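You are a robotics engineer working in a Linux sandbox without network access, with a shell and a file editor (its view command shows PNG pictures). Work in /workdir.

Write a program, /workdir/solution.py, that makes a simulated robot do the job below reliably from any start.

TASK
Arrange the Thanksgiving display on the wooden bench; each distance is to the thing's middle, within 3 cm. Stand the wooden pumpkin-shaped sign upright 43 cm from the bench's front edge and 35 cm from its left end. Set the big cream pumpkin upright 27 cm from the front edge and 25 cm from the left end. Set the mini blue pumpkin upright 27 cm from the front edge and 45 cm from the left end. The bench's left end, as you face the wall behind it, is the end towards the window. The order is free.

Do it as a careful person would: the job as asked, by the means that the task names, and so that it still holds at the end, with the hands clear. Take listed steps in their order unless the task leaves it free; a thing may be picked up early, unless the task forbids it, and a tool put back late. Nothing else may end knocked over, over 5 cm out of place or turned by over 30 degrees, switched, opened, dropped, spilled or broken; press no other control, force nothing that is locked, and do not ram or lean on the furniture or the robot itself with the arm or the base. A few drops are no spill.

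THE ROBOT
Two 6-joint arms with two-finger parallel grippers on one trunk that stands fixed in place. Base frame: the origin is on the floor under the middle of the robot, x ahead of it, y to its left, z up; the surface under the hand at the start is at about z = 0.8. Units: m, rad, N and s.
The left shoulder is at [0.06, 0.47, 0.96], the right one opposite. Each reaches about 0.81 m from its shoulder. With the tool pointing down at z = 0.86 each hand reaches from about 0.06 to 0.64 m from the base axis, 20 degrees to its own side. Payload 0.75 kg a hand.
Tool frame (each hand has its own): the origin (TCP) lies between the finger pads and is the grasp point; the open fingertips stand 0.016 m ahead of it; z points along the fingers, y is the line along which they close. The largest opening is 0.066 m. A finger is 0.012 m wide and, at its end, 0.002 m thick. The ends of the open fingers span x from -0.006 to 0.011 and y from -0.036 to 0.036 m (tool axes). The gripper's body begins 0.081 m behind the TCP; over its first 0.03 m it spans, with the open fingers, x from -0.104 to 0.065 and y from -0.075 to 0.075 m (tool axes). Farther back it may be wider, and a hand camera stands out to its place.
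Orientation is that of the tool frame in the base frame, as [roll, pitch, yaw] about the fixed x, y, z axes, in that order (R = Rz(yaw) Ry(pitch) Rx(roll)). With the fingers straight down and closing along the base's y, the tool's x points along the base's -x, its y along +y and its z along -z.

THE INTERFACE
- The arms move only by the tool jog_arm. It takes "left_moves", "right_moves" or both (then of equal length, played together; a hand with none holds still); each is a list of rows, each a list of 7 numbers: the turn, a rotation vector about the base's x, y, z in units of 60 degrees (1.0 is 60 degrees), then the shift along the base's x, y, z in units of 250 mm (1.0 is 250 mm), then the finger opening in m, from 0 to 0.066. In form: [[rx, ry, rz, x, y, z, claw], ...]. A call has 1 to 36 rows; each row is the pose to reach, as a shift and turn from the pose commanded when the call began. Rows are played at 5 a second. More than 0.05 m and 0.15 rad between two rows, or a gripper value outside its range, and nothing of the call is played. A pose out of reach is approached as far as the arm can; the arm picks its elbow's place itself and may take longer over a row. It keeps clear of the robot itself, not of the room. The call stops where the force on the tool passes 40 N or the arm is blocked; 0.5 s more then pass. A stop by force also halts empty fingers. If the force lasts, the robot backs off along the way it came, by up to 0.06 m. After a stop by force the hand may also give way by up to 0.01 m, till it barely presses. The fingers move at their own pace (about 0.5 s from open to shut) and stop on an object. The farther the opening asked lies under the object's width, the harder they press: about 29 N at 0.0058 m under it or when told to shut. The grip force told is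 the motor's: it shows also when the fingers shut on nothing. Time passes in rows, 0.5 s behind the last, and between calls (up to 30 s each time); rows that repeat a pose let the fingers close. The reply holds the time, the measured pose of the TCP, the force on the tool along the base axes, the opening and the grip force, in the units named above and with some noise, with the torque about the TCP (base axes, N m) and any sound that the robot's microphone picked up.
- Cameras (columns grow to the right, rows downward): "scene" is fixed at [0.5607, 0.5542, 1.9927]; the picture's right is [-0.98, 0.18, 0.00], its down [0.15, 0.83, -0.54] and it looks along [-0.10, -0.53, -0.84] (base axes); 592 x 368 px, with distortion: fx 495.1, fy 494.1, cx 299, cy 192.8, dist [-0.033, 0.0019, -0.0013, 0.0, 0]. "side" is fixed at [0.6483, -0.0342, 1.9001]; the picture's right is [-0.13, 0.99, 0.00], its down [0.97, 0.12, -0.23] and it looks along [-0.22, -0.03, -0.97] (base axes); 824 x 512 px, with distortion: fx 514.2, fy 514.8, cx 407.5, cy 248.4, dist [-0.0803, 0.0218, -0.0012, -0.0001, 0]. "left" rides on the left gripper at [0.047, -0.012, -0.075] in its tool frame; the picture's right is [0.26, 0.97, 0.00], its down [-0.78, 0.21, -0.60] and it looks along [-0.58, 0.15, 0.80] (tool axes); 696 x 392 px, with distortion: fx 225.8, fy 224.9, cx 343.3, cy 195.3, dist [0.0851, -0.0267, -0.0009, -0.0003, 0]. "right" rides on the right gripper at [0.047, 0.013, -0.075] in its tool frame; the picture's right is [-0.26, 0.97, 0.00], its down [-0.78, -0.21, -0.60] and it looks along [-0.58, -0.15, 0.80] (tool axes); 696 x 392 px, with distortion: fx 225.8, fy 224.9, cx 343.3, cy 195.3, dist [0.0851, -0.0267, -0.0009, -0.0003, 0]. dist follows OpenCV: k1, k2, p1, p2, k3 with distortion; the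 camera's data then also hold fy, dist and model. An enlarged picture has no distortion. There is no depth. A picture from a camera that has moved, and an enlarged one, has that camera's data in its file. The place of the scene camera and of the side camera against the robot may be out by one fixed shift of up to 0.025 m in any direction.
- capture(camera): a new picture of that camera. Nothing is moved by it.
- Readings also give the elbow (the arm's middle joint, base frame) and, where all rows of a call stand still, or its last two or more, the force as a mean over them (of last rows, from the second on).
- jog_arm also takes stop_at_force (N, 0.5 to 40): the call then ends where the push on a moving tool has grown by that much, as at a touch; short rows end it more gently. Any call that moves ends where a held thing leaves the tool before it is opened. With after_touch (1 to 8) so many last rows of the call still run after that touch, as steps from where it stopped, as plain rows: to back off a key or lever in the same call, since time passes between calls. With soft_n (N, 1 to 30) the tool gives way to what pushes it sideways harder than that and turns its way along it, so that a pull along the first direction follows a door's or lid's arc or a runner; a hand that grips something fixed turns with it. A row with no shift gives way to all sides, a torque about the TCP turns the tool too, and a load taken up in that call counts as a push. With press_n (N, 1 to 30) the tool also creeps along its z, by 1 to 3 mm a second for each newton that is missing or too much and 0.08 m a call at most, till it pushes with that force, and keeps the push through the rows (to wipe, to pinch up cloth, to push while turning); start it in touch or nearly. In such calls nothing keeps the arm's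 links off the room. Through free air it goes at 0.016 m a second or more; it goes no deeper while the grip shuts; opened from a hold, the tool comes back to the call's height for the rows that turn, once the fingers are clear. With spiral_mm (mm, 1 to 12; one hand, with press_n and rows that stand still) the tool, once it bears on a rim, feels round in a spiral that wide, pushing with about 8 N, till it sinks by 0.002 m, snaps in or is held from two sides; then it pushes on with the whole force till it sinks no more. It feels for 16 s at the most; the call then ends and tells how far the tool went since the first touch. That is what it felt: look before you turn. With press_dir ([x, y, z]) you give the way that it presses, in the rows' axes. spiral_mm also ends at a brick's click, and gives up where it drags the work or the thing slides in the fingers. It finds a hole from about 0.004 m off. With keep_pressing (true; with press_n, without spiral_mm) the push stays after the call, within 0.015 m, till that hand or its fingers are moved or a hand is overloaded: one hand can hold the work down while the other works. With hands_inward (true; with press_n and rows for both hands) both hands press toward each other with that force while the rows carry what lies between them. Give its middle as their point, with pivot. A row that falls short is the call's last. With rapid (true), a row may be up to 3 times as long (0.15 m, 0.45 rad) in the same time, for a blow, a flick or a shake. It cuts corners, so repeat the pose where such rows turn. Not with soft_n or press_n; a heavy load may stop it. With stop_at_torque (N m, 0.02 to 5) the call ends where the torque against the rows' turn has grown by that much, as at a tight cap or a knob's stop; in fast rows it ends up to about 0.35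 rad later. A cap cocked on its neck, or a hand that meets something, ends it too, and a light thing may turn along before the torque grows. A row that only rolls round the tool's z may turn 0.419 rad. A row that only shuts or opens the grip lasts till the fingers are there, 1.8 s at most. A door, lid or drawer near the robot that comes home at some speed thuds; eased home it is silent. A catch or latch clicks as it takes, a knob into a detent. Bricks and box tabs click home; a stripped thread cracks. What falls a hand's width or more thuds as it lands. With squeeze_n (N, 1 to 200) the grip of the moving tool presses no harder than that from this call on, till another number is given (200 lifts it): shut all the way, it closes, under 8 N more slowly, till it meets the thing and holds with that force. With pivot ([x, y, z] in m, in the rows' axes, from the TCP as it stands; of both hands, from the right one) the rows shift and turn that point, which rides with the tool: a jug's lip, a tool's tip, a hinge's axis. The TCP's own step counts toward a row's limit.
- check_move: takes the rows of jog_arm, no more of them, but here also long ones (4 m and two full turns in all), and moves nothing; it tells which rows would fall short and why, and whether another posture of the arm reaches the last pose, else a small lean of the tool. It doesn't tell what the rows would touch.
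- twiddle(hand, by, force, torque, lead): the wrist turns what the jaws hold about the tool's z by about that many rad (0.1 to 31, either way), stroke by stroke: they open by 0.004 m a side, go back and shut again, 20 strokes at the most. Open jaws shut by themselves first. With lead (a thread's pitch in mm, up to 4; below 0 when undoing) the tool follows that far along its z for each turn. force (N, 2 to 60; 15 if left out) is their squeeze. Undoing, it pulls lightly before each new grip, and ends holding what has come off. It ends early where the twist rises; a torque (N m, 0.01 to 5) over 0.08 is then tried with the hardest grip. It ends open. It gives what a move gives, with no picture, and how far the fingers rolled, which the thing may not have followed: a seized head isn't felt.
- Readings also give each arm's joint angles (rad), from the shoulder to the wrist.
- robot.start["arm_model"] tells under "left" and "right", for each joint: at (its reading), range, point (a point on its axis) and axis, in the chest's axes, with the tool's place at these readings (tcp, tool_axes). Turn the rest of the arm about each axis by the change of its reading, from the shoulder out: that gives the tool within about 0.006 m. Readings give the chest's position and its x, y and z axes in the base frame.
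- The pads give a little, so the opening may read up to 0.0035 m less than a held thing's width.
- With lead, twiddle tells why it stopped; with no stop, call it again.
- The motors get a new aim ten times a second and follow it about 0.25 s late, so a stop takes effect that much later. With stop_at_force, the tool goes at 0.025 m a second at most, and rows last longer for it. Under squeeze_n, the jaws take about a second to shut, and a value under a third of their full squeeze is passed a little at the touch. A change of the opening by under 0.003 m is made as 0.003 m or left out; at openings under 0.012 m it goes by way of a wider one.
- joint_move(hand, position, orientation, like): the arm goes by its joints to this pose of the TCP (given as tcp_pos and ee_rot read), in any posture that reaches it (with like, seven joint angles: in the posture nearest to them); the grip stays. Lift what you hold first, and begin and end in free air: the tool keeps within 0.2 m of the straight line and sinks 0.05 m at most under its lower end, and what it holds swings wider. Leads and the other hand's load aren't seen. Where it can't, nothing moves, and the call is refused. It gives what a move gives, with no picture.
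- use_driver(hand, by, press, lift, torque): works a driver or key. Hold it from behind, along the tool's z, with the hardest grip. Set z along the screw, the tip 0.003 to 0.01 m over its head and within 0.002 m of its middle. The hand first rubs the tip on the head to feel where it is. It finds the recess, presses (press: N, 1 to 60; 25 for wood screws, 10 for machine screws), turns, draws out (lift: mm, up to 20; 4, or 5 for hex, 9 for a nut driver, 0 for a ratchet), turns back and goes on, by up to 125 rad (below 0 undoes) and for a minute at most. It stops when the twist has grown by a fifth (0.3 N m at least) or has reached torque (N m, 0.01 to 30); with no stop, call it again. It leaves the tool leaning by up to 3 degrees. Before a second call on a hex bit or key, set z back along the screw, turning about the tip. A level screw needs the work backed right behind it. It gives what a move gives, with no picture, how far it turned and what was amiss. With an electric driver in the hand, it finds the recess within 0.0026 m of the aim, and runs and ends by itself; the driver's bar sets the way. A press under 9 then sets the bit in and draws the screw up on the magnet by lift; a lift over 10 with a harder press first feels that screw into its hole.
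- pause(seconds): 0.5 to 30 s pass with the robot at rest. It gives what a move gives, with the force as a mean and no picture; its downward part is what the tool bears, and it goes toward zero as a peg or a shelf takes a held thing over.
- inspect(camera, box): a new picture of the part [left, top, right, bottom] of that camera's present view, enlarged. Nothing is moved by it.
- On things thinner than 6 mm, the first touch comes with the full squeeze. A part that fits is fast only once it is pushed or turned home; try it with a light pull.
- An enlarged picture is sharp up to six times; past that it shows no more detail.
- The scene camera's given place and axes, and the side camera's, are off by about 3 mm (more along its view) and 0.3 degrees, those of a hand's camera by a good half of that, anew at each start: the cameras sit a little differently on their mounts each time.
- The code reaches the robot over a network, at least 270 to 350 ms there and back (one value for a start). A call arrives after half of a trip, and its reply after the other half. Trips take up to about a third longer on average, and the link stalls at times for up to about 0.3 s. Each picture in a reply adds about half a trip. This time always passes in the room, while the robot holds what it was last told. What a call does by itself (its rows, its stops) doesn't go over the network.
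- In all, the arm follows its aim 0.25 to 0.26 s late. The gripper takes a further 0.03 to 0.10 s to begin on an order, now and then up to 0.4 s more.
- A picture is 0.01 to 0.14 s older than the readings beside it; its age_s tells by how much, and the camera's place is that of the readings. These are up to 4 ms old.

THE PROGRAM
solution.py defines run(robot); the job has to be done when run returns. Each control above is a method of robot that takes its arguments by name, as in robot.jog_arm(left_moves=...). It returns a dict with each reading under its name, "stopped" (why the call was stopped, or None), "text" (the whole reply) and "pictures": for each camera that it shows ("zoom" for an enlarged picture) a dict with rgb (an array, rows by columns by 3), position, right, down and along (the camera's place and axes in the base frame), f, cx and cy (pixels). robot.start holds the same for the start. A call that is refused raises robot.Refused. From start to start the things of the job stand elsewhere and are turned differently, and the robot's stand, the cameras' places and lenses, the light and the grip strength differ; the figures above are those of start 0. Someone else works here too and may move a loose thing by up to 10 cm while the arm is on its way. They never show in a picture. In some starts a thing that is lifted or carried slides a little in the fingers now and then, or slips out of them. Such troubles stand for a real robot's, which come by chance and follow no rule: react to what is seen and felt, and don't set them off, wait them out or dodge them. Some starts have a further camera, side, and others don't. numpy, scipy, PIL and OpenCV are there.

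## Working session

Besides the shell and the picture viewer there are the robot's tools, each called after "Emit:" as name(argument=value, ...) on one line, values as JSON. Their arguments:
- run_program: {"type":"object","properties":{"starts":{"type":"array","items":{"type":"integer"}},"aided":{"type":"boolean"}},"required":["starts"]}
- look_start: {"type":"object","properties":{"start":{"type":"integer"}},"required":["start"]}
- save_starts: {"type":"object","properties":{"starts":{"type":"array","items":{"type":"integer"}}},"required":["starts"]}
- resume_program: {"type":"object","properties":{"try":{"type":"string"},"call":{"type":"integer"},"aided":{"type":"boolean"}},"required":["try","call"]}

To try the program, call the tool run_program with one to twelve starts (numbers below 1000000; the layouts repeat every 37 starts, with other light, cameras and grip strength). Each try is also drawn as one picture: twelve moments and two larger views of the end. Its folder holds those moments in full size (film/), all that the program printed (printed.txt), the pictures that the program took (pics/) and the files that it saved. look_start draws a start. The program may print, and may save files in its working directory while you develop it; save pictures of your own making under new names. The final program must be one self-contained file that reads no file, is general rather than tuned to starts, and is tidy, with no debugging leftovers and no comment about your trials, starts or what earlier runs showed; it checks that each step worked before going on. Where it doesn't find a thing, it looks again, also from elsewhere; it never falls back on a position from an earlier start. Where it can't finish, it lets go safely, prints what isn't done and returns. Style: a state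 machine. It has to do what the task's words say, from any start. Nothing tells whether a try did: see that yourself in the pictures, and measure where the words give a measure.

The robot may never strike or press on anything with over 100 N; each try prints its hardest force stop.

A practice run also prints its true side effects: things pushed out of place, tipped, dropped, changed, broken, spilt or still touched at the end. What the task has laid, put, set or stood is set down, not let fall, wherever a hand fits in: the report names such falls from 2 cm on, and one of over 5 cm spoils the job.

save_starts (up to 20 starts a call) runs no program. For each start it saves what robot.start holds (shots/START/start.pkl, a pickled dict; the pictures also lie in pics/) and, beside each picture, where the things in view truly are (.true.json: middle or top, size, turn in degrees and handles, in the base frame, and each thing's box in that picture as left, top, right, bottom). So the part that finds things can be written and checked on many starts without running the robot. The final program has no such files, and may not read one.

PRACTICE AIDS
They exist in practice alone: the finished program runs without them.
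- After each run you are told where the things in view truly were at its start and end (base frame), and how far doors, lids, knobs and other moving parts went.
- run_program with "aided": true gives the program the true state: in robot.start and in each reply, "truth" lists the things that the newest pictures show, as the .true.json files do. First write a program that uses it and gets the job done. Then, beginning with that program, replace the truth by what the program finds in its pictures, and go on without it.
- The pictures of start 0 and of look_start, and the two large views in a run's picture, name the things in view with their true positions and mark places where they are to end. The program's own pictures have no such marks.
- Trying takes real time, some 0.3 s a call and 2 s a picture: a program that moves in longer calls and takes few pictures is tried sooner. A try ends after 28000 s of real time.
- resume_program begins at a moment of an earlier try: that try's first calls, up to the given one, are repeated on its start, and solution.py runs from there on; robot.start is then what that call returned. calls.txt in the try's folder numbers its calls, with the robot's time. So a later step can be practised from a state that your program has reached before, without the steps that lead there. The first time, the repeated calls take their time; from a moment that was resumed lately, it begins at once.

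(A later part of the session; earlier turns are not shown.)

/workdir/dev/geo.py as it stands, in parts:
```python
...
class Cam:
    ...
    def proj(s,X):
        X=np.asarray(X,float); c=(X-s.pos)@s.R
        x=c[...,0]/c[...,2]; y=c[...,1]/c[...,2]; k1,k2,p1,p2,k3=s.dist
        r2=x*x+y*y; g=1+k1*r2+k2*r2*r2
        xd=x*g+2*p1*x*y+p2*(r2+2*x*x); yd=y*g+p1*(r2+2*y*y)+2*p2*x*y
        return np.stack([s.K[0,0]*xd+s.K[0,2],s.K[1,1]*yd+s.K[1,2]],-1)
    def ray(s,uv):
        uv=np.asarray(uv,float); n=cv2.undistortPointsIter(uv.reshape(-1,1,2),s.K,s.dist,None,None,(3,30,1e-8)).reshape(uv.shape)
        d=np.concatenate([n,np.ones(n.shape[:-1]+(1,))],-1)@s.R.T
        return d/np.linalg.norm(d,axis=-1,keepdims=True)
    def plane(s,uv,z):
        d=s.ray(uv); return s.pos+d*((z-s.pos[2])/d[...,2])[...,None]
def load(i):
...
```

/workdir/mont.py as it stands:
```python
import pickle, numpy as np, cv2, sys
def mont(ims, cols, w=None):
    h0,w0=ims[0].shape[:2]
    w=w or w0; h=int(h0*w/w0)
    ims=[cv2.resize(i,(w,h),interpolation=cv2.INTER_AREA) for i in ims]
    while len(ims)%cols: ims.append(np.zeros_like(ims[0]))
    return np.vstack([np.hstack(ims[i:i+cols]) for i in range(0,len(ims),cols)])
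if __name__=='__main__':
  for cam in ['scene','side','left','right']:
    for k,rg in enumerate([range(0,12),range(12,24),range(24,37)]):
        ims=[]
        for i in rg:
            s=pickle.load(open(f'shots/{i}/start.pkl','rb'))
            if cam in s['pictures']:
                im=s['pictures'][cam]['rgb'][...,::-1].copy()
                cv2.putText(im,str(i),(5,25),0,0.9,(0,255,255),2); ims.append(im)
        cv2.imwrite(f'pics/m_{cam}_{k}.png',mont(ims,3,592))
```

Emit:
save_starts(starts=[1000,1001,1002,1003,1004,1005,1006,1007,1008,1009,501010,501011,501012,501013,501014,901015,901016,901017,901018,901019])

```text
shots/1000: start.pkl, pics/000_scene.true.json, pics/000_right.true.json, pics/000_left.true.json, pics/000_side.true.json
shots/1001: start.pkl, pics/000_scene.true.json, pics/000_right.true.json, pics/000_left.true.json, pics/000_side.true.json
shots/1002: start.pkl, pics/000_scene.true.json, pics/000_right.true.json, pics/000_left.true.json, pics/000_side.true.json
shots/1003: start.pkl, pics/000_scene.true.json, pics/000_right.true.json, pics/000_left.true.json, pics/000_side.true.json
shots/1004: start.pkl, pics/000_scene.true.json, pics/000_right.true.json, pics/000_left.true.json, pics/000_side.true.json
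shots/1005: start.pkl, pics/000_scene.true.json, pics/000_right.true.json, pics/000_left.true.json, pics/000_side.true.json
shots/1006: start.pkl, pics/000_scene.true.json, pics/000_right.true.json, pics/000_left.true.json, pics/000_side.true.json
shots/1007: start.pkl, pics/000_scene.true.json, pics/000_right.true.json, pics/000_left.true.json, pics/000_side.true.json
shots/1008: start.pkl, pics/000_scene.true.json, pics/000_right.true.json, pics/000_left.true.json, pics/000_side.true.json
shots/1009: start.pkl, pics/000_scene.true.json, pics/000_right.true.json, pics/000_left.true.json, pics/000_side.true.json
shots/501010: start.pkl, pics/000_scene.true.json, pics/000_right.true.json, pics/000_left.true.json, pics/000_side.true.json
shots/501011: start.pkl, pics/000_scene.true.json, pics/000_right.true.json, pics/000_left.true.json, pics/000_side.true.json
shots/501012: start.pkl, pics/000_scene.true.json, pics/000_right.true.json, pics/000_left.true.json, pics/000_side.true.json
shots/501013: start.pkl, pics/000_scene.true.json, pics/000_right.true.json, pics/000_left.true.json, pics/000_side.true.json
shots/501014: start.pkl, pics/000_scene.true.json, pics/000_right.true.json, pics/000_left.true.json, pics/000_side.true.json
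shots/901015: start.pkl, pics/000_scene.true.json, pics/000_right.true.json, pics/000_left.true.json, pics/000_side.true.json
shots/901016: start.pkl, pics/000_scene.true.json, pics/000_right.true.json, pics/000_left.true.json, pics/000_side.true.json
shots/901017: start.pkl, pics/000_scene.true.json, pics/000_right.true.json, pics/000_left.true.json, pics/000_side.true.json
shots/901018: start.pkl, pics/000_scene.true.json, pics/000_right.true.json, pics/000_left.true.json, pics/000_side.true.json
shots/901019: start.pkl, pics/000_scene.true.json, pics/000_right.true.json, pics/000_left.true.json, pics/000_side.true.json
```

```bash
cd /workdir; cat > dev/mot.py <<'E'
import numpy as np, cv2, pickle
from scipy.spatial.transform import Rotation as Rot
np.set_printoptions(precision=4,suppress=True,linewidth=200)
def tool(a,p):
    a,p=np.radians(a),np.radians(p)
    z=np.array([np.cos(a)*np.cos(p),np.sin(a)*np.cos(p),-np.sin(p)]); y=np.array([-np.sin(a),np.cos(a),0])
    return np.array([np.cross(y,z),y,z]).T
class Arm:
    def __init__(s,bot,h):
        s.bot,s.h=bot,h; s.claw=0.066; s.cp,s.cR=s.pose()
    def pose(s):
        r=s.bot.last; return np.array(r[s.h+'_tcp_pos']),Rot.from_euler('xyz',r[s.h+'_ee_rot']).as_matrix()
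    def cmd(s,p,R,claw=None,v=0.03,hold=0,**kw):
        if claw is not None: s.claw=claw
        d=np.array(p)-s.cp; rv=Rot.from_matrix(R@s.cR.T).as_rotvec()
        n=int(min(36-hold,max(1,np.ceil(1.5*max(np.linalg.norm(d)/v,np.linalg.norm(rv)/0.14)))))
        t=np.arange(1,n+1)/n; t=3*t*t-2*t**3
        rows=[[*(rv*k/np.radians(60)),*(d*k/0.25),s.claw] for k in list(t)+[1]*hold]
        r=s.bot.call('jog_arm',**{s.h+'_moves':[[float(x) for x in w] for w in rows]},**kw)
        s.cp,s.cR=np.array(p,float),R
        P,Q=s.pose()
        print(s.h,'t',r['time_s'],'cmd',s.cp,'err mm',((P-s.cp)*1e3).round(1),'deg',np.degrees(Rot.from_matrix(Q@R.T).as_rotvec()).round(1),'F',r[s.h+'_wrist_force'],'w',r[s.h+'_grip_width'],r[s.h+'_finger_force'],r[s.h+'_joint angles'],r['stopped'], [l for l in r['text'].split('\n') if not l.startswith(('left','right','chest','time'))])
        if r['stopped']: s.cp,s.cR=P,Q
        return r
    def go(s,p,R,n=1,**kw):
        s.cmd(p,R,**kw)
        for i in range(n): s.fix(p,R)
    def fix(s,p,R,**kw):
        P,Q=s.pose(); s.cmd(s.cp+p-P,R@Q.T@s.cR,**kw)
class Bot:
    def __init__(s,robot):
        s.r=robot; s.last=robot.start; s.truth=robot.start.get('truth'); s.log=[]; s.pics=dict(robot.start['pictures'])
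        s.left=Arm(s,'left'); s.right=Arm(s,'right')
    def call(s,name,**kw):
        r=getattr(s.r,name)(**kw)
        if 'left_tcp_pos' in r: s.last=r
        if r.get('truth'): s.truth=r['truth']
        return r
    def T(s,k): return [t for t in s.truth if t['name'].startswith(k)][0]
    def shot(s,cam,tag=''):
        r=s.call('capture',camera=cam); p=r['pictures'][cam]; s.pics[cam]=p
        s.log.append(dict(tag=tag,cam=cam,pic=p,truth=r.get('truth'),last={k:v for k,v in s.last.items() if k not in('pictures','truth')})); return p
    def zoom(s,cam,c,rad,tag=''):
        p=s.pics[cam]; d=np.asarray(c,float)-p['position']; H,W=p['rgb'].shape[:2]
        u=p['cx']+p['f']*d@p['right']/(d@p['along']); v=p['cy']+p['f']*d@p['down']/(d@p['along']); k=p['f']*rad/np.linalg.norm(d)
        box=[int(np.clip(u-k,0,W)),int(np.clip(v-k,0,H)),int(np.clip(u+k,0,W)),int(np.clip(v+k,0,H))]
        try: r=s.call('inspect',camera=cam,box=box)
        except s.r.Refused as e: print('refused',e); return
        s.log.append(dict(tag=tag,cam=cam,pic=r['pictures']['zoom'],truth=r.get('truth'),last={k:v for k,v in s.last.items() if k not in('pictures','truth')}))
    def save(s): pickle.dump(s.log,open('log.pkl','wb'))
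E
cat > dev/e1.py <<'E'
def run(robot):
    b=Bot(robot)
    T={k:b.T(k) for k in ('wooden','cream','mini')}
    b.left.go([0.30,0.52,1.10],tool(0,90),n=0)
    b.right.go([0.30,-0.60,1.10],tool(0,90),n=0)
    for cam in ('scene','side'):
        b.shot(cam,'full')
        for k,r in (('wooden',.17),('cream',.09),('mini',.06)): b.zoom(cam,T[k]['centre'],r,k)
    c=np.array(T['wooden']['centre'])
    b.right.go([c[0]-0.1,c[1]-0.25,1.0],tool(55,50),n=1)
    b.shot('right','face')
    b.save()
E
cat dev/mot.py dev/e1.py > solution.py
```

```text
(no output)
```

Emit:
run_program(starts=[2,7,8,10,15,20], aided=true)

```text
start 2: the program ran to its end; ended at 19 s after 13 calls; force stops 0; side effects: none; picture: runs/005_start2/film.png
truly, at the start (base frame, m): wooden pumpkin sign middle [0.647, -0.174, 0.922], turned 0.0 degrees; decorating bench middle [0.666, -0.64, 0.4], turned 0.0 degrees; cream pumpkin middle [0.392, 0.014, 0.856], turned -117.0 degrees; mini pumpkin middle [0.412, -0.137, 0.83], turned -171.0 degrees
truly, at the end (base frame, m): wooden pumpkin sign middle [0.647, -0.174, 0.922], turned 0.0 degrees; decorating bench middle [0.666, -0.64, 0.4], turned 0.0 degrees; cream pumpkin middle [0.392, 0.014, 0.856], turned -117.0 degrees; mini pumpkin middle [0.412, -0.137, 0.83], turned -171.0 degrees; middle-sized battery candle middle [0.93, -0.32, 0.862], turned 0.0 degrees; lantern door middle [0.961, -0.482, 0.926], turned to 0.0 degrees (shut 0.0, open 120.0); short battery candle middle [0.91, -0.22, 0.849], turned 0.0 degrees
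truly, parts that move: lantern door turns from 0 (shut) to 120 (open) degrees: 0 at the start, 0 to 0 on the way, 0 at the end
left t 4.9 cmd [0.3  0.52 1.1 ] err mm [-1.6 -0.1  3.7] deg [-0.9 -0.   0.1] F [-8.5, -3.4, -10.1] w 0.066 0.1 [-0.22, -0.368, 0.0, 1.798, 0.016, 1.717, -0.216] None []
right t 9.7 cmd [ 0.3 -0.6  1.1] err mm [-1.4  1.2  3.2] deg [ 0.8 -0.1 -0.1] F [-9.6, 5.9, -11.2] w 0.066 0.1 [-0.504, -0.279, 0.0, 1.723, 0.014, 1.703, -0.503] None []
right t 17.7 cmd [ 0.547 -0.424  1.   ] err mm [-2.7 -1.3  0. ] deg [0.8 1.3 0.4] F [-16.4, 1.8, -3.4] w 0.066 0.1 [-0.15, 0.248, 0.0, 1.604, 0.723, 1.087, -1.391] None []
right t 18.8 cmd [ 0.5497 -0.4227  1.    ] err mm [-0.  -1.5  0.6] deg [1.1 1.1 0.4] F [5.6, -2.1, 5.4] w 0.066 0.1 [-0.143, 0.25, 0.0, 1.602, 0.724, 1.058, -1.396] None []

start 7: the program ran to its end; ended at 18 s after 13 calls; force stops 0; side effects: none; picture: runs/005_start7/film.png
truly, at the start (base frame, m): wooden pumpkin sign middle [0.589, -0.39, 0.922], turned 0.0 degrees; decorating bench middle [0.666, -0.69, 0.4], turned 0.0 degrees; cream pumpkin middle [0.369, -0.18, 0.856], turned 27.0 degrees; mini pumpkin middle [0.346, -0.396, 0.83], turned 138.0 degrees
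truly, at the end (base frame, m): wooden pumpkin sign middle [0.589, -0.39, 0.922], turned 0.0 degrees; decorating bench middle [0.666, -0.69, 0.4], turned 0.0 degrees; cream pumpkin middle [0.369, -0.18, 0.856], turned 27.0 degrees; mini pumpkin middle [0.346, -0.396, 0.83], turned 138.0 degrees; wooden crate middle [0.82, -0.8, 0.855], turned 0.0 degrees
left t 5.9 cmd [0.3  0.52 1.1 ] err mm [0.4 0.8 6. ] deg [-1.5  0.6  0.2] F [-3.9, -2.6, -10.2] w 0.0659 0.1 [-0.227, -0.354, 0.0, 1.778, 0.023, 1.733, -0.22] None []
right t 9.6 cmd [ 0.3 -0.6  1.1] err mm [-3.3  1.3  0.6] deg [ 0.7 -0.2  0.1] F [-9.5, 6.8, -10.3] w 0.0659 0.0 [-0.506, -0.288, 0.0, 1.738, 0.012, 1.693, -0.508] None []
right t 16.8 cmd [ 0.489 -0.64   1.   ] err mm [-3.5  1.7 -1.4] deg [1.1 0.7 0.2] F [-14.2, 12.8, -4.1] w 0.0659 0.0 [-0.663, 0.347, 0.0, 1.463, 0.71, 1.442, -1.758] None []
right t 17.9 cmd [ 0.4925 -0.6417  1.0014] err mm [-4.6  1.4 -1.5] deg [1.7 1.  0.3] F [-14.5, 10.0, -3.9] w 0.0659 0.0 [-0.663, 0.349, 0.0, 1.454, 0.709, 1.436, -1.758] None []

start 8: the program ran to its end; ended at 20 s after 13 calls; force stops 0; side effects: none; picture: runs/005_start8/film.png
truly, at the start (base frame, m): wooden pumpkin sign middle [0.445, -0.18, 0.922], turned 0.0 degrees; decorating bench middle [0.666, -0.64, 0.4], turned 0.0 degrees; cream pumpkin middle [0.286, -0.011, 0.856], turned -4.0 degrees; mini pumpkin middle [0.249, -0.168, 0.83], turned 152.0 degrees; left bench drawer middle [0.407, -0.027, 0.669], slid to 0.0 (shut 0.0, open 0.36)
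truly, at the end (base frame, m): wooden pumpkin sign middle [0.445, -0.18, 0.922], turned 0.0 degrees; decorating bench middle [0.666, -0.64, 0.4], turned 0.0 degrees; cream pumpkin middle [0.286, -0.011, 0.856], turned -4.0 degrees; mini pumpkin middle [0.249, -0.168, 0.83], turned 152.0 degrees
truly, parts that move: left bench drawer slides from 0 (shut) to 360 (open) mm: 0 at the start, 0 to 0 on the way, 0 at the end; middle bench drawer slides from 0 (shut) to 360 (open) mm: 0 at the start, 0 to 0 on the way, 0 at the end
left t 5.2 cmd [0.3  0.52 1.1 ] err mm [-2.5  0.6  4.2] deg [-1.1 -0.   0.1] F [-9.0, -3.1, -8.9] w 0.0661 0.2 [-0.225, -0.372, 0.0, 1.799, 0.019, 1.719, -0.222] None []
right t 10.4 cmd [ 0.3 -0.6  1.1] err mm [-4.1  1.3  3.4] deg [ 0.9  0.3 -0. ] F [-9.7, 6.3, -8.0] w 0.0661 0.0 [-0.508, -0.281, 0.0, 1.724, 0.01, 1.712, -0.508] None []
right t 18.0 cmd [ 0.345 -0.43   1.   ] err mm [-1.9 -2.8  7. ] deg [0.6 0.2 0.3] F [1.4, -1.9, 7.2] w 0.0661 0.1 [-0.321, -0.396, 0.0, 2.309, 0.757, 1.136, -1.585] None []
right t 19.1 cmd [ 0.3469 -0.4272  0.993 ] err mm [-1.1 -2.2  7.4] deg [0.9 0.5 0.7] F [0.1, -2.3, 7.6] w 0.0661 0.1 [-0.3, -0.38, 0.0, 2.318, 0.761, 1.107, -1.585] None []

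start 10: the program ran to its end; ended at 17 s after 13 calls; force stops 0; side effects: none; picture: runs/005_start10/film.png
truly, at the start (base frame, m): wooden pumpkin sign middle [0.566, -0.191, 0.922], turned 0.0 degrees; decorating bench middle [0.666, -0.64, 0.4], turned 0.0 degrees; cream pumpkin middle [0.284, 0.002, 0.856], turned -137.0 degrees; mini pumpkin middle [0.301, -0.153, 0.83], turned 162.0 degrees; tall foam gourd middle [0.35, -1.0, 0.869], turned 0.0 degrees; left bench drawer middle [0.407, -0.027, 0.669], slid to 0.0 (shut 0.0, open 0.36)
truly, at the end (base frame, m): wooden pumpkin sign middle [0.566, -0.191, 0.922], turned 0.0 degrees; decorating bench middle [0.666, -0.64, 0.4], turned 0.0 degrees; cream pumpkin middle [0.284, 0.002, 0.856], turned -137.0 degrees; mini pumpkin middle [0.301, -0.153, 0.83], turned 162.0 degrees
truly, parts that move: left bench drawer slides from 0 (shut) to 360 (open) mm: 0 at the start, 0 to 0 on the way, 0 at the end
left t 5.1 cmd [0.3  0.52 1.1 ] err mm [ 0.6 -0.2  0.8] deg [-1.2  0.8  0.2] F [-1.7, -1.5, -9.4] w 0.066 0.1 [-0.218, -0.353, 0.0, 1.796, 0.017, 1.719, -0.213] None []
right t 7.6 cmd [ 0.3 -0.6  1.1] err mm [ 3.2 -2.6  0. ] deg [-0.2  0.2  0.2] F [9.9, -5.6, 4.2] w 0.066 0.0 [-0.496, -0.262, 0.0, 1.717, -0.005, 1.688, -0.501] None []
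right t 15.3 cmd [ 0.466 -0.441  1.   ] err mm [-3.4 -0.8  1.3] deg [ 0.2  0.3 -0.8] F [-12.2, 0.7, -2.2] w 0.066 0.0 [-0.229, -0.009, 0.0, 1.941, 0.752, 1.051, -1.508] None []
right t 16.3 cmd [ 0.4694 -0.4402  0.9987] err mm [-3.5 -0.3  0.9] deg [ 0.3  0.3 -0.7] F [-12.3, 2.2, -1.6] w 0.066 0.1 [-0.225, 0.005, 0.0, 1.932, 0.759, 1.049, -1.529] None []

start 15: the program ran to its end; ended at 20 s after 13 calls; force stops 0; side effects: none; picture: runs/005_start15/film.png
truly, at the start (base frame, m): wooden pumpkin sign middle [0.553, -0.364, 0.922], turned 0.0 degrees; decorating bench middle [0.666, -0.69, 0.4], turned 0.0 degrees; cream pumpkin middle [0.329, -0.153, 0.856], turned -159.0 degrees; mini pumpkin middle [0.33, -0.364, 0.83], turned -147.0 degrees
truly, at the end (base frame, m): wooden pumpkin sign middle [0.553, -0.364, 0.922], turned 0.0 degrees; decorating bench middle [0.666, -0.69, 0.4], turned 0.0 degrees; cream pumpkin middle [0.329, -0.153, 0.856], turned -159.0 degrees; mini pumpkin middle [0.33, -0.364, 0.83], turned -147.0 degrees; wooden crate middle [0.82, -0.8, 0.855], turned 0.0 degrees
truly, parts that move: middle bench drawer slides from 0 (shut) to 360 (open) mm: 0 at the start, 0 to 0 on the way, 0 at the end
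left t 5.6 cmd [0.3  0.52 1.1 ] err mm [0.6 0.6 3.5] deg [-1.4  0.4  0.2] F [-2.9, -2.5, -9.7] w 0.066 0.1 [-0.225, -0.356, 0.0, 1.787, 0.023, 1.723, -0.22] None []
right t 9.8 cmd [ 0.3 -0.6  1.1] err mm [-4.4  0.8  1.2] deg [0.8 0.1 0.1] F [-8.8, 7.0, -8.0] w 0.066 0.1 [-0.51, -0.284, 0.0, 1.735, 0.012, 1.702, -0.511] None []
right t 18.0 cmd [ 0.453 -0.614  1.   ] err mm [-3.3  0.3 -0.6] deg [0.9 0.8 0.5] F [-12.4, 10.7, -3.4] w 0.066 0.1 [-0.668, 0.208, 0.0, 1.667, 0.712, 1.398, -1.806] None []
right t 19.1 cmd [ 0.4563 -0.6143  1.0006] err mm [-4.2 -1.4 -1.6] deg [1.4 1.2 0.6] F [-5.8, 3.0, -0.5] w 0.066 0.2 [-0.668, 0.209, 0.0, 1.665, 0.714, 1.384, -1.806] None []

start 20: the program ran to its end; ended at 20 s after 13 calls; force stops 0; side effects: none; picture: runs/005_start20/film.png
truly, at the start (base frame, m): wooden pumpkin sign middle [0.576, -0.188, 0.922], turned 0.0 degrees; decorating bench middle [0.666, -0.64, 0.4], turned 0.0 degrees; cream pumpkin middle [0.298, -0.004, 0.856], turned 93.0 degrees; mini pumpkin middle [0.293, -0.19, 0.83], turned 65.0 degrees
truly, at the end (base frame, m): wooden pumpkin sign middle [0.576, -0.188, 0.922], turned 0.0 degrees; decorating bench middle [0.666, -0.64, 0.4], turned 0.0 degrees; cream pumpkin middle [0.298, -0.004, 0.856], turned 93.0 degrees; mini pumpkin middle [0.293, -0.19, 0.83], turned 65.0 degrees
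left t 5.1 cmd [0.3  0.52 1.1 ] err mm [0.1 0.6 1.7] deg [-1.4  0.8 -0.1] F [-1.8, -3.0, -8.9] w 0.0659 0.1 [-0.223, -0.356, 0.0, 1.794, 0.021, 1.721, -0.223] None []
right t 10.1 cmd [ 0.3 -0.6  1.1] err mm [-0.3  0.7  2.7] deg [ 0.8 -0.2 -0.1] F [-6.0, 4.2, -9.6] w 0.0659 0.0 [-0.504, -0.276, 0.0, 1.721, 0.014, 1.7, -0.503] None []
right t 17.9 cmd [ 0.476 -0.438  1.   ] err mm [-4.  -0.4  1.7] deg [0.9 1.1 0.6] F [-13.4, 2.6, -1.1] w 0.0659 0.0 [-0.22, 0.033, 0.0, 1.89, 0.756, 1.079, -1.504] None []
right t 19.0 cmd [ 0.48   -0.4376  0.9983] err mm [-2.4  0.1  3.5] deg [1.  0.9 0.6] F [-2.5, -0.9, 2.2] w 0.0659 0.1 [-0.209, 0.033, 0.0, 1.89, 0.756, 1.047, -1.506] None []
```

```bash
cd /workdir; python3 -c "
import pickle,cv2,numpy as np
from mont import mont
ims=[]
for d in (2,7,8,10):
    for z in pickle.load(open(f'runs/005_start{d}/log.pkl','rb')):
        if z['tag']=='face': ims.append(z['pic']['rgb'][...,::-1])
cv2.imwrite('pics/z.png',mont(ims,2,696))
"
```

```text
(no output)
```

View /workdir/pics/z.png

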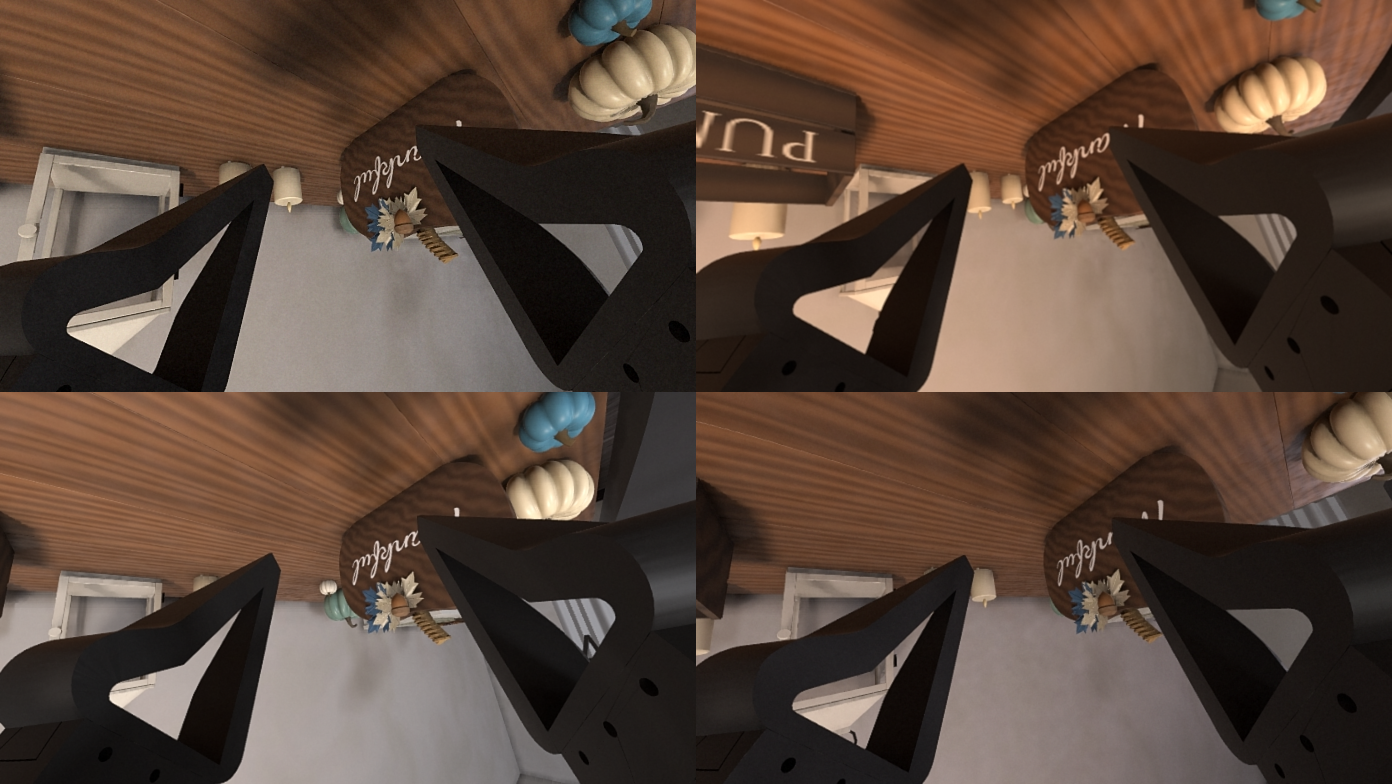

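View /workdir/runs/005_start2/film.png

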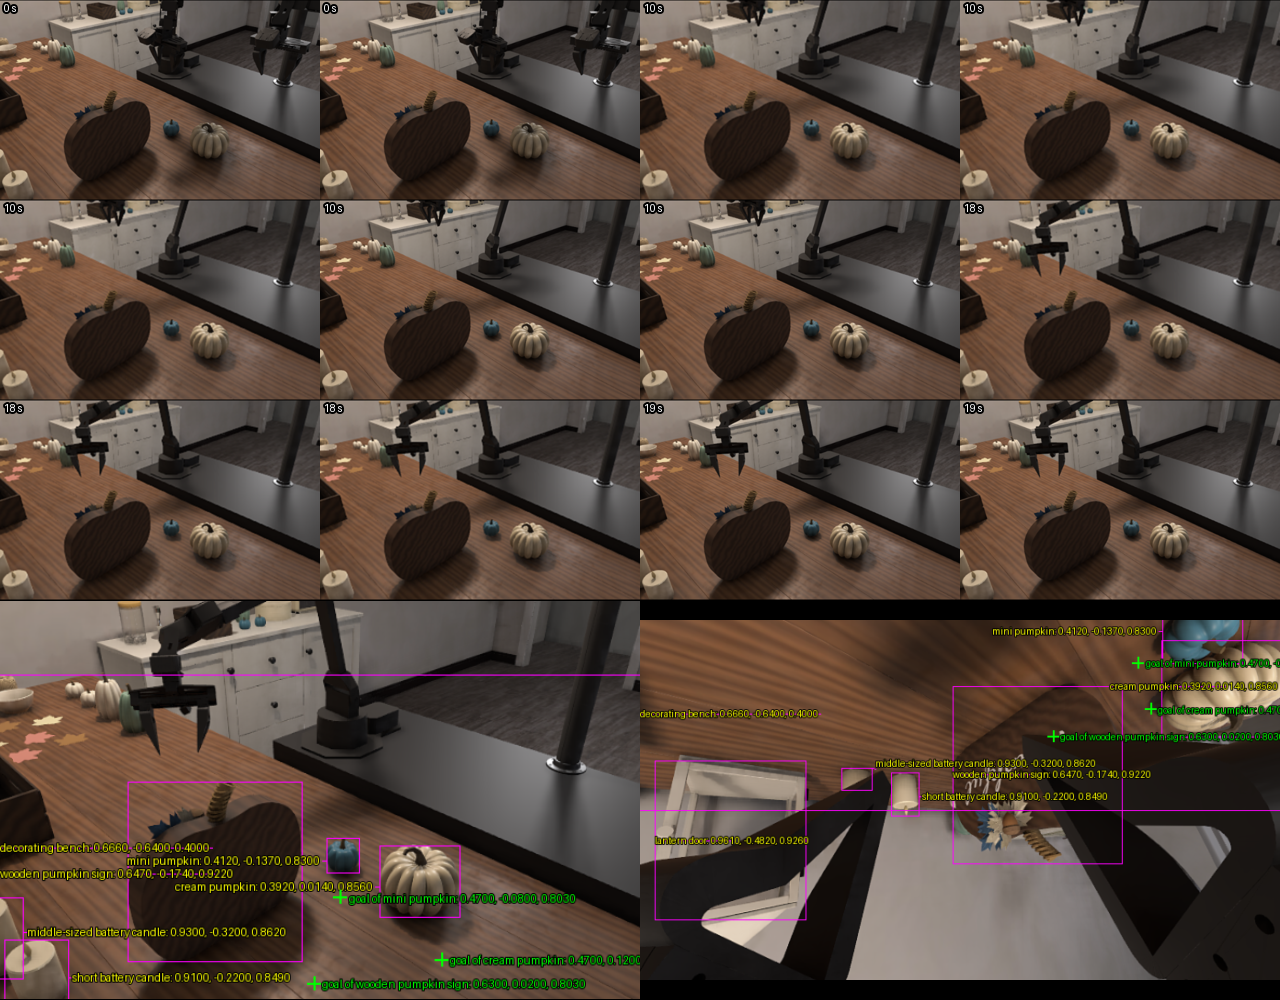

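```bash
cd /workdir/dev; cat > rect.py <<'E'
from geo import *
import sys; sys.path.insert(0,'..')
from mont import mont
ims=[]
for d in (2,7,15,20):
    L=pickle.load(open(f'../runs/005_start{d}/log.pkl','rb'))
    s,T,B=load(d)
    z=[z for z in L if z['tag']=='wooden' and z['cam']=='scene'][0]
    cam=Cam(z['pic']); c=np.array(T['wooden']['centre'])
    # shift camera so the cream pumpkin's box agrees
    sc=Cam(s['pictures']['scene']); b=B['scene']['mini']
    p=sc.plane([(b[0]+b[2])/2,(b[1]+b[3])/2],.826); cam.pos=cam.pos-np.r_[p[:2]-T['mini']['centre'][:2],0]
    xs=np.arange(-.18,.18,.0005); zs=np.arange(1.07,.77,-.0005)
    X,Z=np.meshgrid(xs,zs); P=np.stack([X+c[0],np.full_like(X,c[1]+.033),Z],-1)
    uv=cam.proj(P).astype(np.float32)
    im=cv2.remap(cam.rgb[...,::-1].copy(),uv[...,0],uv[...,1],cv2.INTER_CUBIC)
    im=(255*(im/255.)**.6).astype(np.uint8)
    for x in np.arange(-.16,.17,.02): cv2.line(im,(int((x+.18)*2000),0),(int((x+.18)*2000),600),(0,255,255) if abs(x)<1e-6 else (0,160,0),1)
    for zz in np.arange(.8,1.07,.02): cv2.line(im,(0,int((1.07-zz)*2000)),(720,int((1.07-zz)*2000)),(0,160,0),1); cv2.putText(im,f'{zz:.2f}',(0,int((1.07-zz)*2000)),0,.4,(0,255,255))
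    ims.append(im)
cv2.imwrite('../pics/z.png',mont(ims,2))
E
python3 rect.py
```

```text
(no output)
```

View /workdir/pics/z.png

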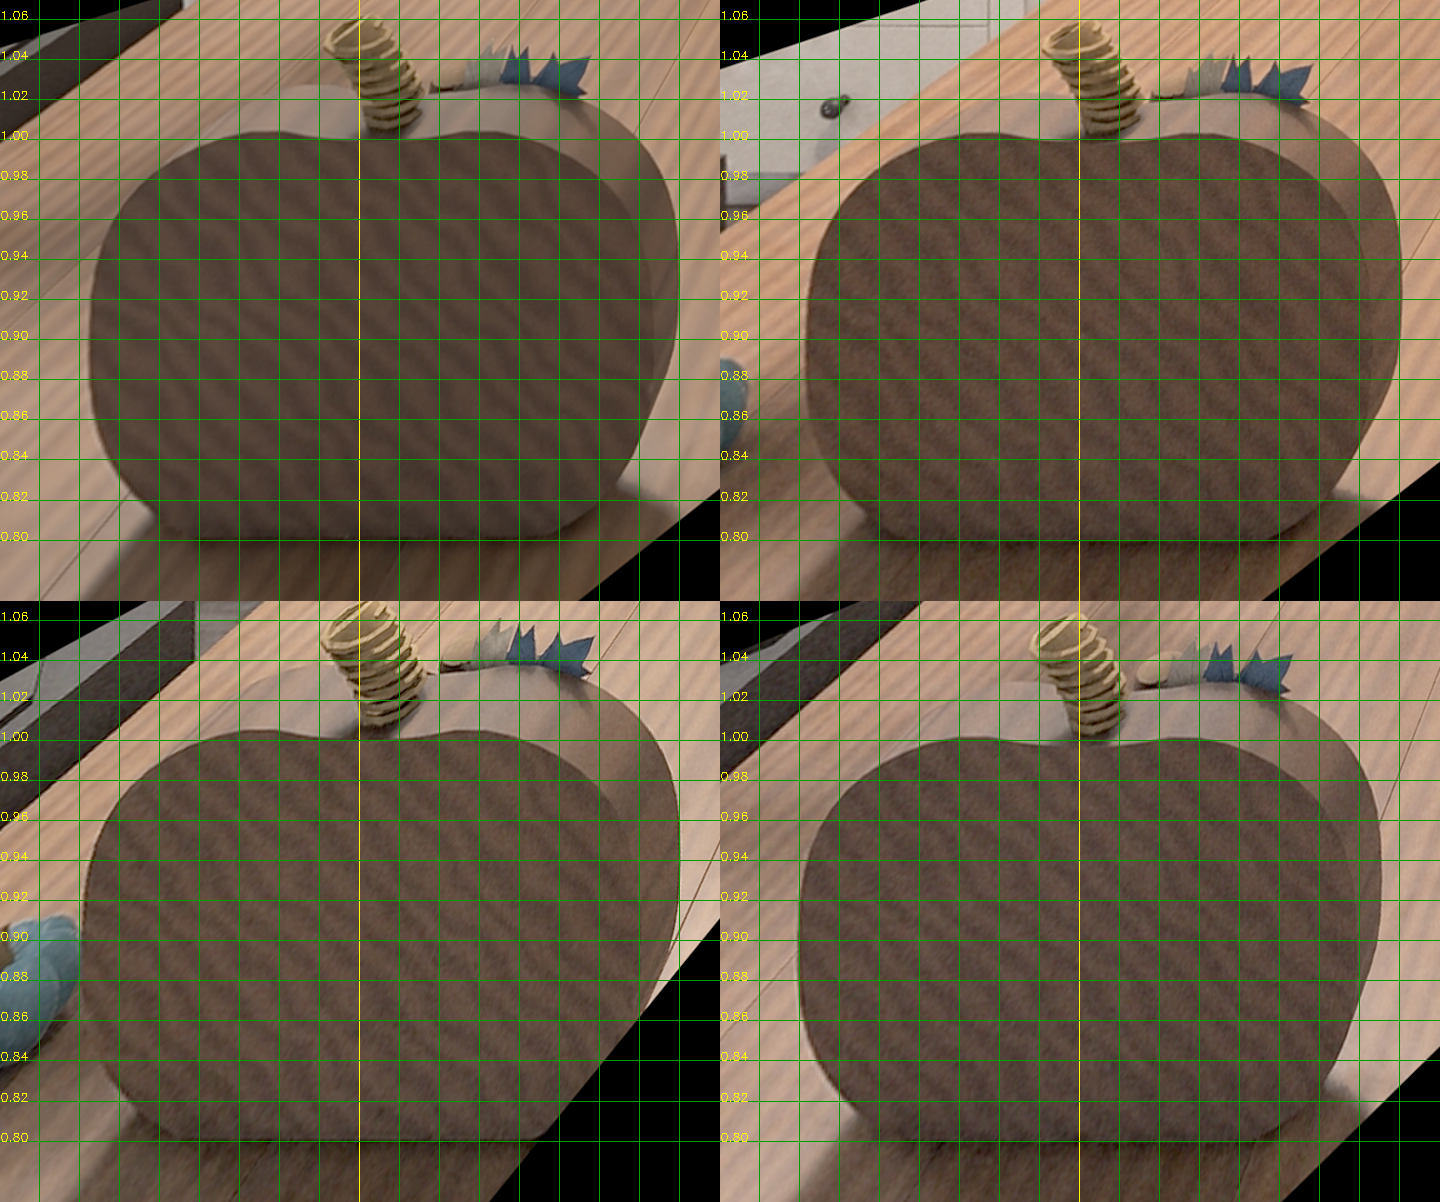

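```bash
cd /workdir/dev; cat > col.py <<'E'
from geo import *
import os
ids=sorted(int(d) for d in os.listdir('../shots'))
def feats(rgb):
    f=np.log(cv2.GaussianBlur(rgb.astype(np.float32),(0,0),0.7)+4)
    return np.dstack([f[...,0]-f[...,1],f[...,1]-f[...,2],f.mean(-1)])
rows=[]
for i in ids:
    s,T,B=load(i)
    for c in ('scene','side'):
        cam=Cam(s['pictures'][c]); F=feats(cam.rgb); H,W=F.shape[:2]
        b=B[c].get('mini')
        if not b: continue
        p=cam.plane([(b[0]+b[2])/2,(b[1]+b[3])/2],.826); cam.pos=cam.pos-np.r_[p[:2]-T['mini']['centre'][:2],0]
        def samp(P):
            uv=cam.proj(P).round().astype(int); ok=(uv>=0).all(1)&(uv[:,0]<W)&(uv[:,1]<H); uv=uv[ok]
            return np.median(F[uv[:,1],uv[:,0]],0) if len(uv) else np.full(3,np.nan)
        rng=np.random.default_rng(0)
        wood=samp(np.c_[rng.uniform(.25,.85,500),rng.uniform(-.55,.28,500),np.full(500,.8)])
        sc=np.array(T['wooden']['centre'])
        st=samp(np.array([sc[0]-.011,sc[1]+.012,1.028])+rng.normal(0,.004,(50,3)))
        cr=samp(np.r_[T['cream']['centre'][:2],.845]+rng.normal(0,.025,(200,3)))
        mi=samp(np.r_[T['mini']['centre'][:2],.826]+rng.normal(0,.012,(200,3)))
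        face=samp(np.array([sc[0],sc[1]+.033,.9])+rng.normal(0,.04,(200,3))*[1,0,1])
        top=samp(np.array([sc[0]-.06,sc[1]+.013,1.0])+rng.normal(0,.015,(200,3))*[1,.4,0])
        rows.append(np.r_[wood,st-wood,cr-wood,mi-wood,face-wood,top-wood])
rows=np.array(rows); np.set_printoptions(precision=2,suppress=True,linewidth=200)
for k,n in enumerate(['wood','twine','cream','mini','face','top']):
    print(n, *np.nanpercentile(rows[:,3*k:3*k+3],[0,5,25,50,75,95,100],axis=0).T,sep='\n   ')
E
python3 col.py
```

```text
wood
   [0.21 0.26 0.29 0.32 0.35 0.39 0.48]
   [0.15 0.18 0.22 0.27 0.29 0.36 0.42]
   [4.08 4.18 4.27 4.33 4.43 4.57 4.74]
twine
   [-0.29 -0.11 -0.06 -0.04 -0.01  0.01  0.03]
   [-0.26  0.09  0.15  0.19  0.22  0.26  0.27]
   [-0.64 -0.58 -0.45 -0.26  0.05  0.38  0.55]
cream
   [-0.26 -0.24 -0.22 -0.2  -0.17 -0.15 -0.14]
   [-0.14 -0.11 -0.1  -0.07 -0.04 -0.01  0.  ]
   [-0.06  0.1   0.29  0.51  0.75  0.85  0.9 ]
mini
   [-0.74 -0.72 -0.66 -0.61 -0.58 -0.55 -0.5 ]
   [-0.45 -0.43 -0.39 -0.35 -0.32 -0.3  -0.27]
   [-0.45 -0.39 -0.13  0.1   0.3   0.37  0.43]
face
   [-0.28 -0.09 -0.05  0.    0.05  0.08  0.11]
   [-0.26 -0.14 -0.07 -0.03  0.01  0.05  0.09]
   [-1.29 -1.24 -1.08 -0.89 -0.58 -0.07  0.01]
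top
   [-0.28 -0.09 -0.07 -0.06 -0.04 -0.03 -0.02]
   [-0.26 -0.1  -0.08 -0.07 -0.06 -0.05  0.07]
   [-1.13 -0.08 -0.03  0.02  0.09  0.18  0.31]
```

```bash
cd /workdir/dev; cat > col2.py <<'E'
from geo import *
import sys; sys.path.insert(0,'..')
from mont import mont
def feats(rgb,s=1.0):
    f=np.log(cv2.GaussianBlur(rgb.astype(np.float32),(0,0),s)+4)
    return np.dstack([f[...,0]-f[...,1],f[...,1]-f[...,2],f.mean(-1)])
ims=[]
for d,c,tag in ((2,'side','wooden'),(2,'scene','cream'),(7,'side','full'),(7,'right','face'),(15,'side','cream')):
    L=pickle.load(open(f'../runs/005_start{d}/log.pkl','rb'))
    z=[z for z in L if z['tag']==tag and z['cam']==c][0]
    F=feats(z['pic']['rgb']); m=(F[...,0]>.18)&(F[...,2]>3.8); F-=np.median(F[m],0)
    g=lambda a:cv2.cvtColor(np.clip(a*255,0,255).astype(np.uint8),cv2.COLOR_GRAY2BGR)
    ims+=[z['pic']['rgb'][...,::-1],g((F[...,1]-F[...,0])*2.5+.3),g(-F[...,0]*2.5+.3)]
cv2.imwrite('../pics/z.png',mont(ims,3,500))
E
python3 col2.py
```

```text
(no output)
```

View /workdir/pics/z.png

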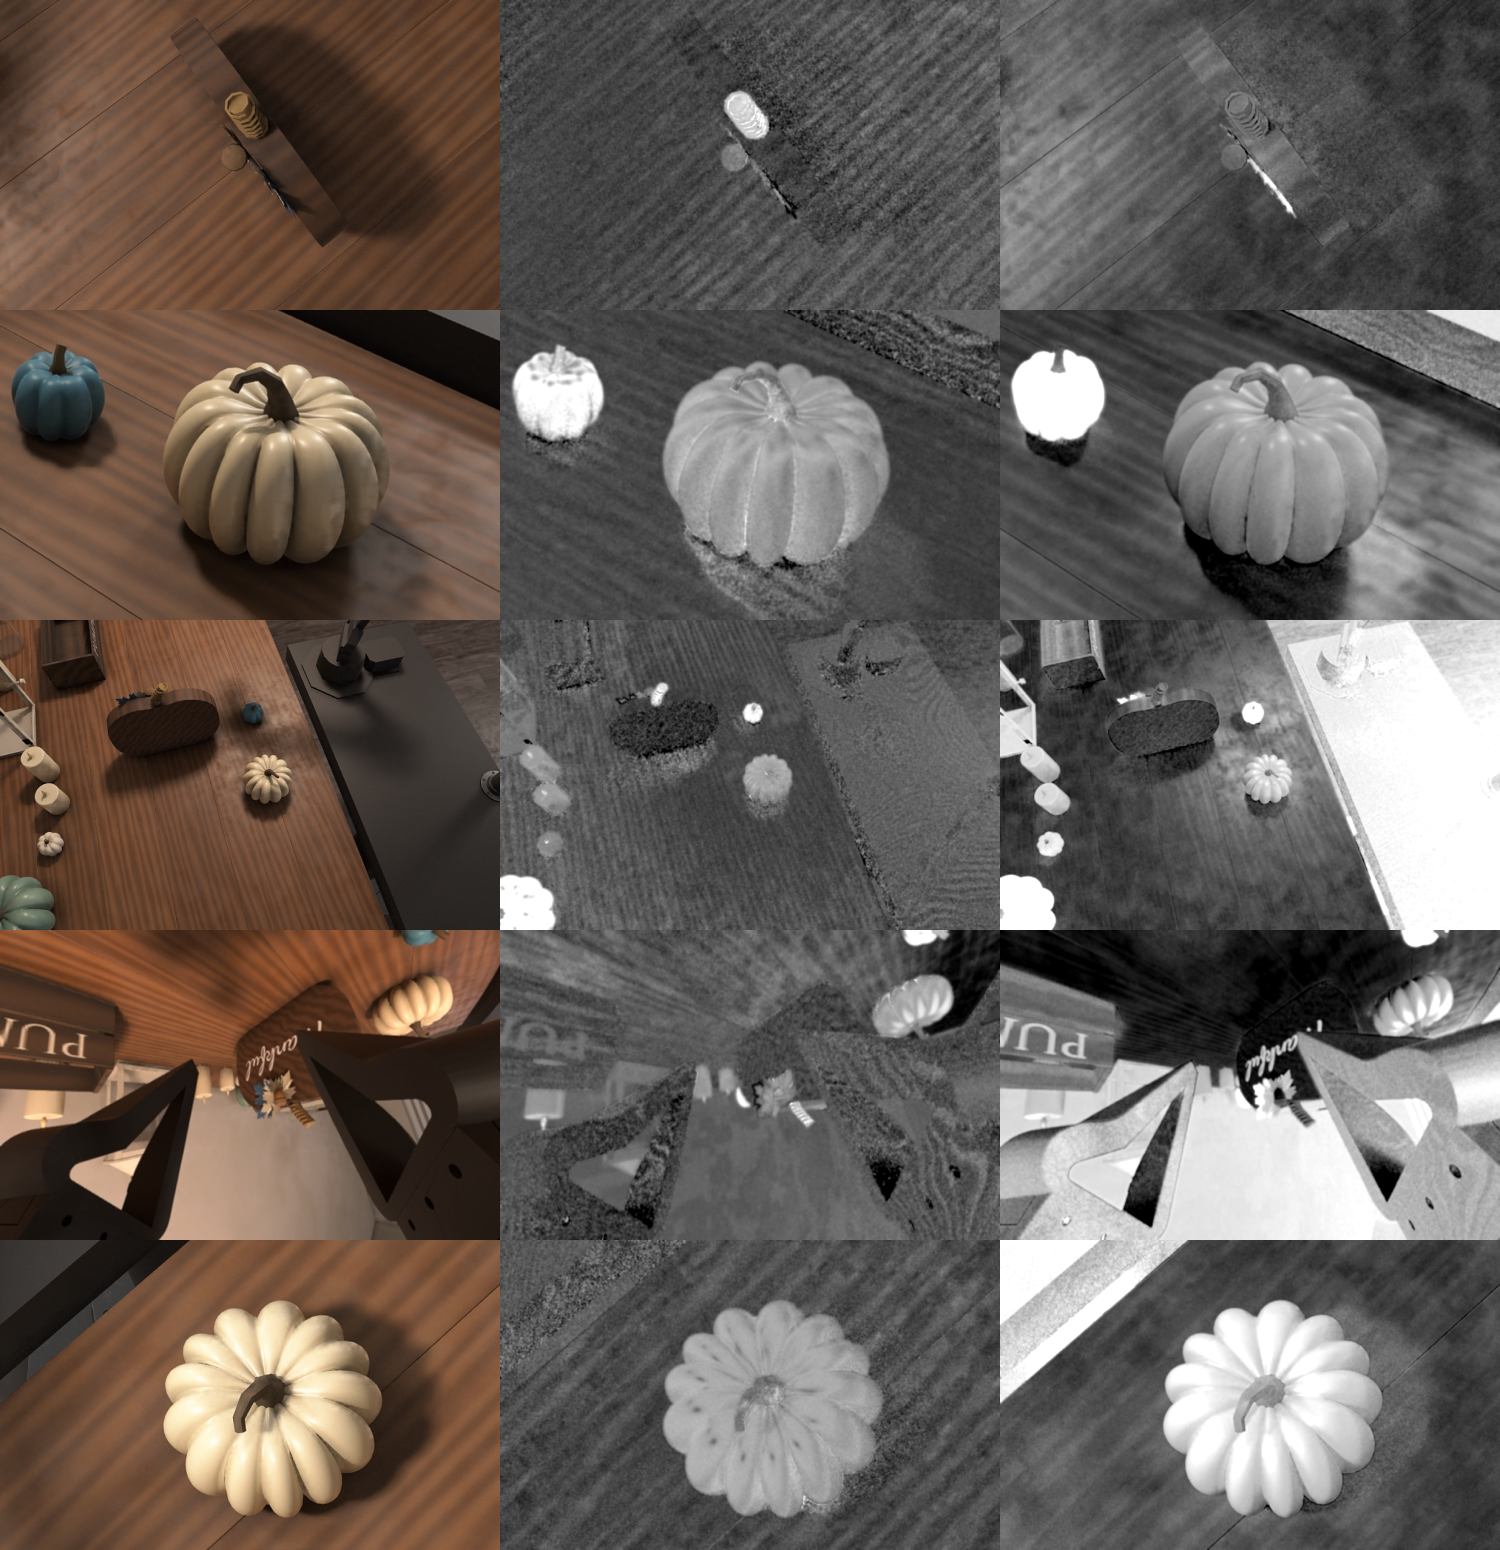

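```bash
cd /workdir/dev; cat > fitshape.py <<'E'
from geo import *
import sys; sys.path.insert(0,'..')
from mont import mont
from scipy.optimize import least_squares
np.set_printoptions(precision=4,suppress=True,linewidth=200)
def feats(rgb,s=1.0):
    f=np.log(cv2.GaussianBlur(rgb.astype(np.float32),(0,0),s)+4)
    return np.dstack([f[...,0]-f[...,1],f[...,1]-f[...,2],f.mean(-1)])
def blob(m,uv,k=5):
    m=cv2.morphologyEx(m.astype(np.uint8),cv2.MORPH_OPEN,np.ones((k,k),np.uint8))
    n,lab,st,ce=cv2.connectedComponentsWithStats(m)
    sc=[st[i,4]/(1+(np.linalg.norm(ce[i]-uv)/60)**4) for i in range(1,n)]
    return lab==1+int(np.argmax(sc))
def planes(cam,m):
    ys,xs=np.nonzero(m); h=cv2.convexHull(np.c_[xs,ys].astype(np.int32))[:,0].astype(float)
    r=cam.ray(h); c=r.mean(0); c/=np.linalg.norm(c)
    e1=np.cross(c,[1,0,0]); e1/=np.linalg.norm(e1); e2=np.cross(c,e1)
    th=np.linspace(0,2*np.pi,48,endpoint=False); D=np.outer(np.cos(th),e1)+np.outer(np.sin(th),e2)
    t=((r@D.T)/(r@c)[:,None]).max(0); N=D-t[:,None]*c
    return N/np.linalg.norm(N,axis=1,keepdims=True)
data={'cream':[],'mini':[]}; ims=[]
for d in (2,7,8,10,15,20):
    L=pickle.load(open(f'../runs/005_start{d}/log.pkl','rb')); s,T,B=load(d)
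    for z in L:
        if z['tag'] in data:
            cam=Cam(z['pic']); F=feats(cam.rgb); m=(F[...,0]>.18)&(F[...,2]>3.8); F-=np.median(F[m],0)
            u,y,l=F[...,0],F[...,1]-F[...,0],F[...,2]
            m=(y>.06)&(u<-.07)&(u>-.4)&(l>-.9) if z['tag']=='cream' else (u<-.38)&(y>.1)
            m=blob(m,cam.proj(T[z['tag']]['centre']))
            data[z['tag']].append(dict(cam=cam,N=planes(cam,m),T=T[z['tag']],m=m,l=l,d=d))
            im=cam.rgb[...,::-1].copy(); cv2.drawContours(im,cv2.findContours(m.astype(np.uint8),cv2.RETR_LIST,1)[0],-1,(0,255,0),1); ims.append(im)
cv2.imwrite('../pics/z.png',mont(ims,5,360))
for k,p0 in (('cream',[.03,.033,.044]),('mini',[.012,.017,.024])):
    D=data[k]
    def res(x):
        rho,a,c=x[:3]; out=[]
        for i,o in enumerate(D):
            C=np.r_[x[3+2*i:5+2*i],.8+c]; N=o['N']; h=np.hypot(N[:,0],N[:,1])
            out.append(N@(C-o['cam'].pos)+rho*h+np.hypot(a*h,c*N[:,2]))
        return np.concatenate(out)*1e3
    r=least_squares(res,np.r_[p0,np.concatenate([o['T']['centre'][:2] for o in D])],loss='soft_l1',f_scale=.5)
    print(k,r.x[:3],np.percentile(abs(r.fun),[50,90,99]))
    for i,o in enumerate(D): o['xy']=r.x[3+2*i:5+2*i]
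pickle.dump(data,open('shape.pkl','wb'))
E
python3 fitshape.py
```

```text
cream [-0.0271  0.0904  0.052 ] [0.6781 3.3894 8.4316]
mini [0.0119 0.0173 0.0236] [0.3511 0.8401 1.3916]
```

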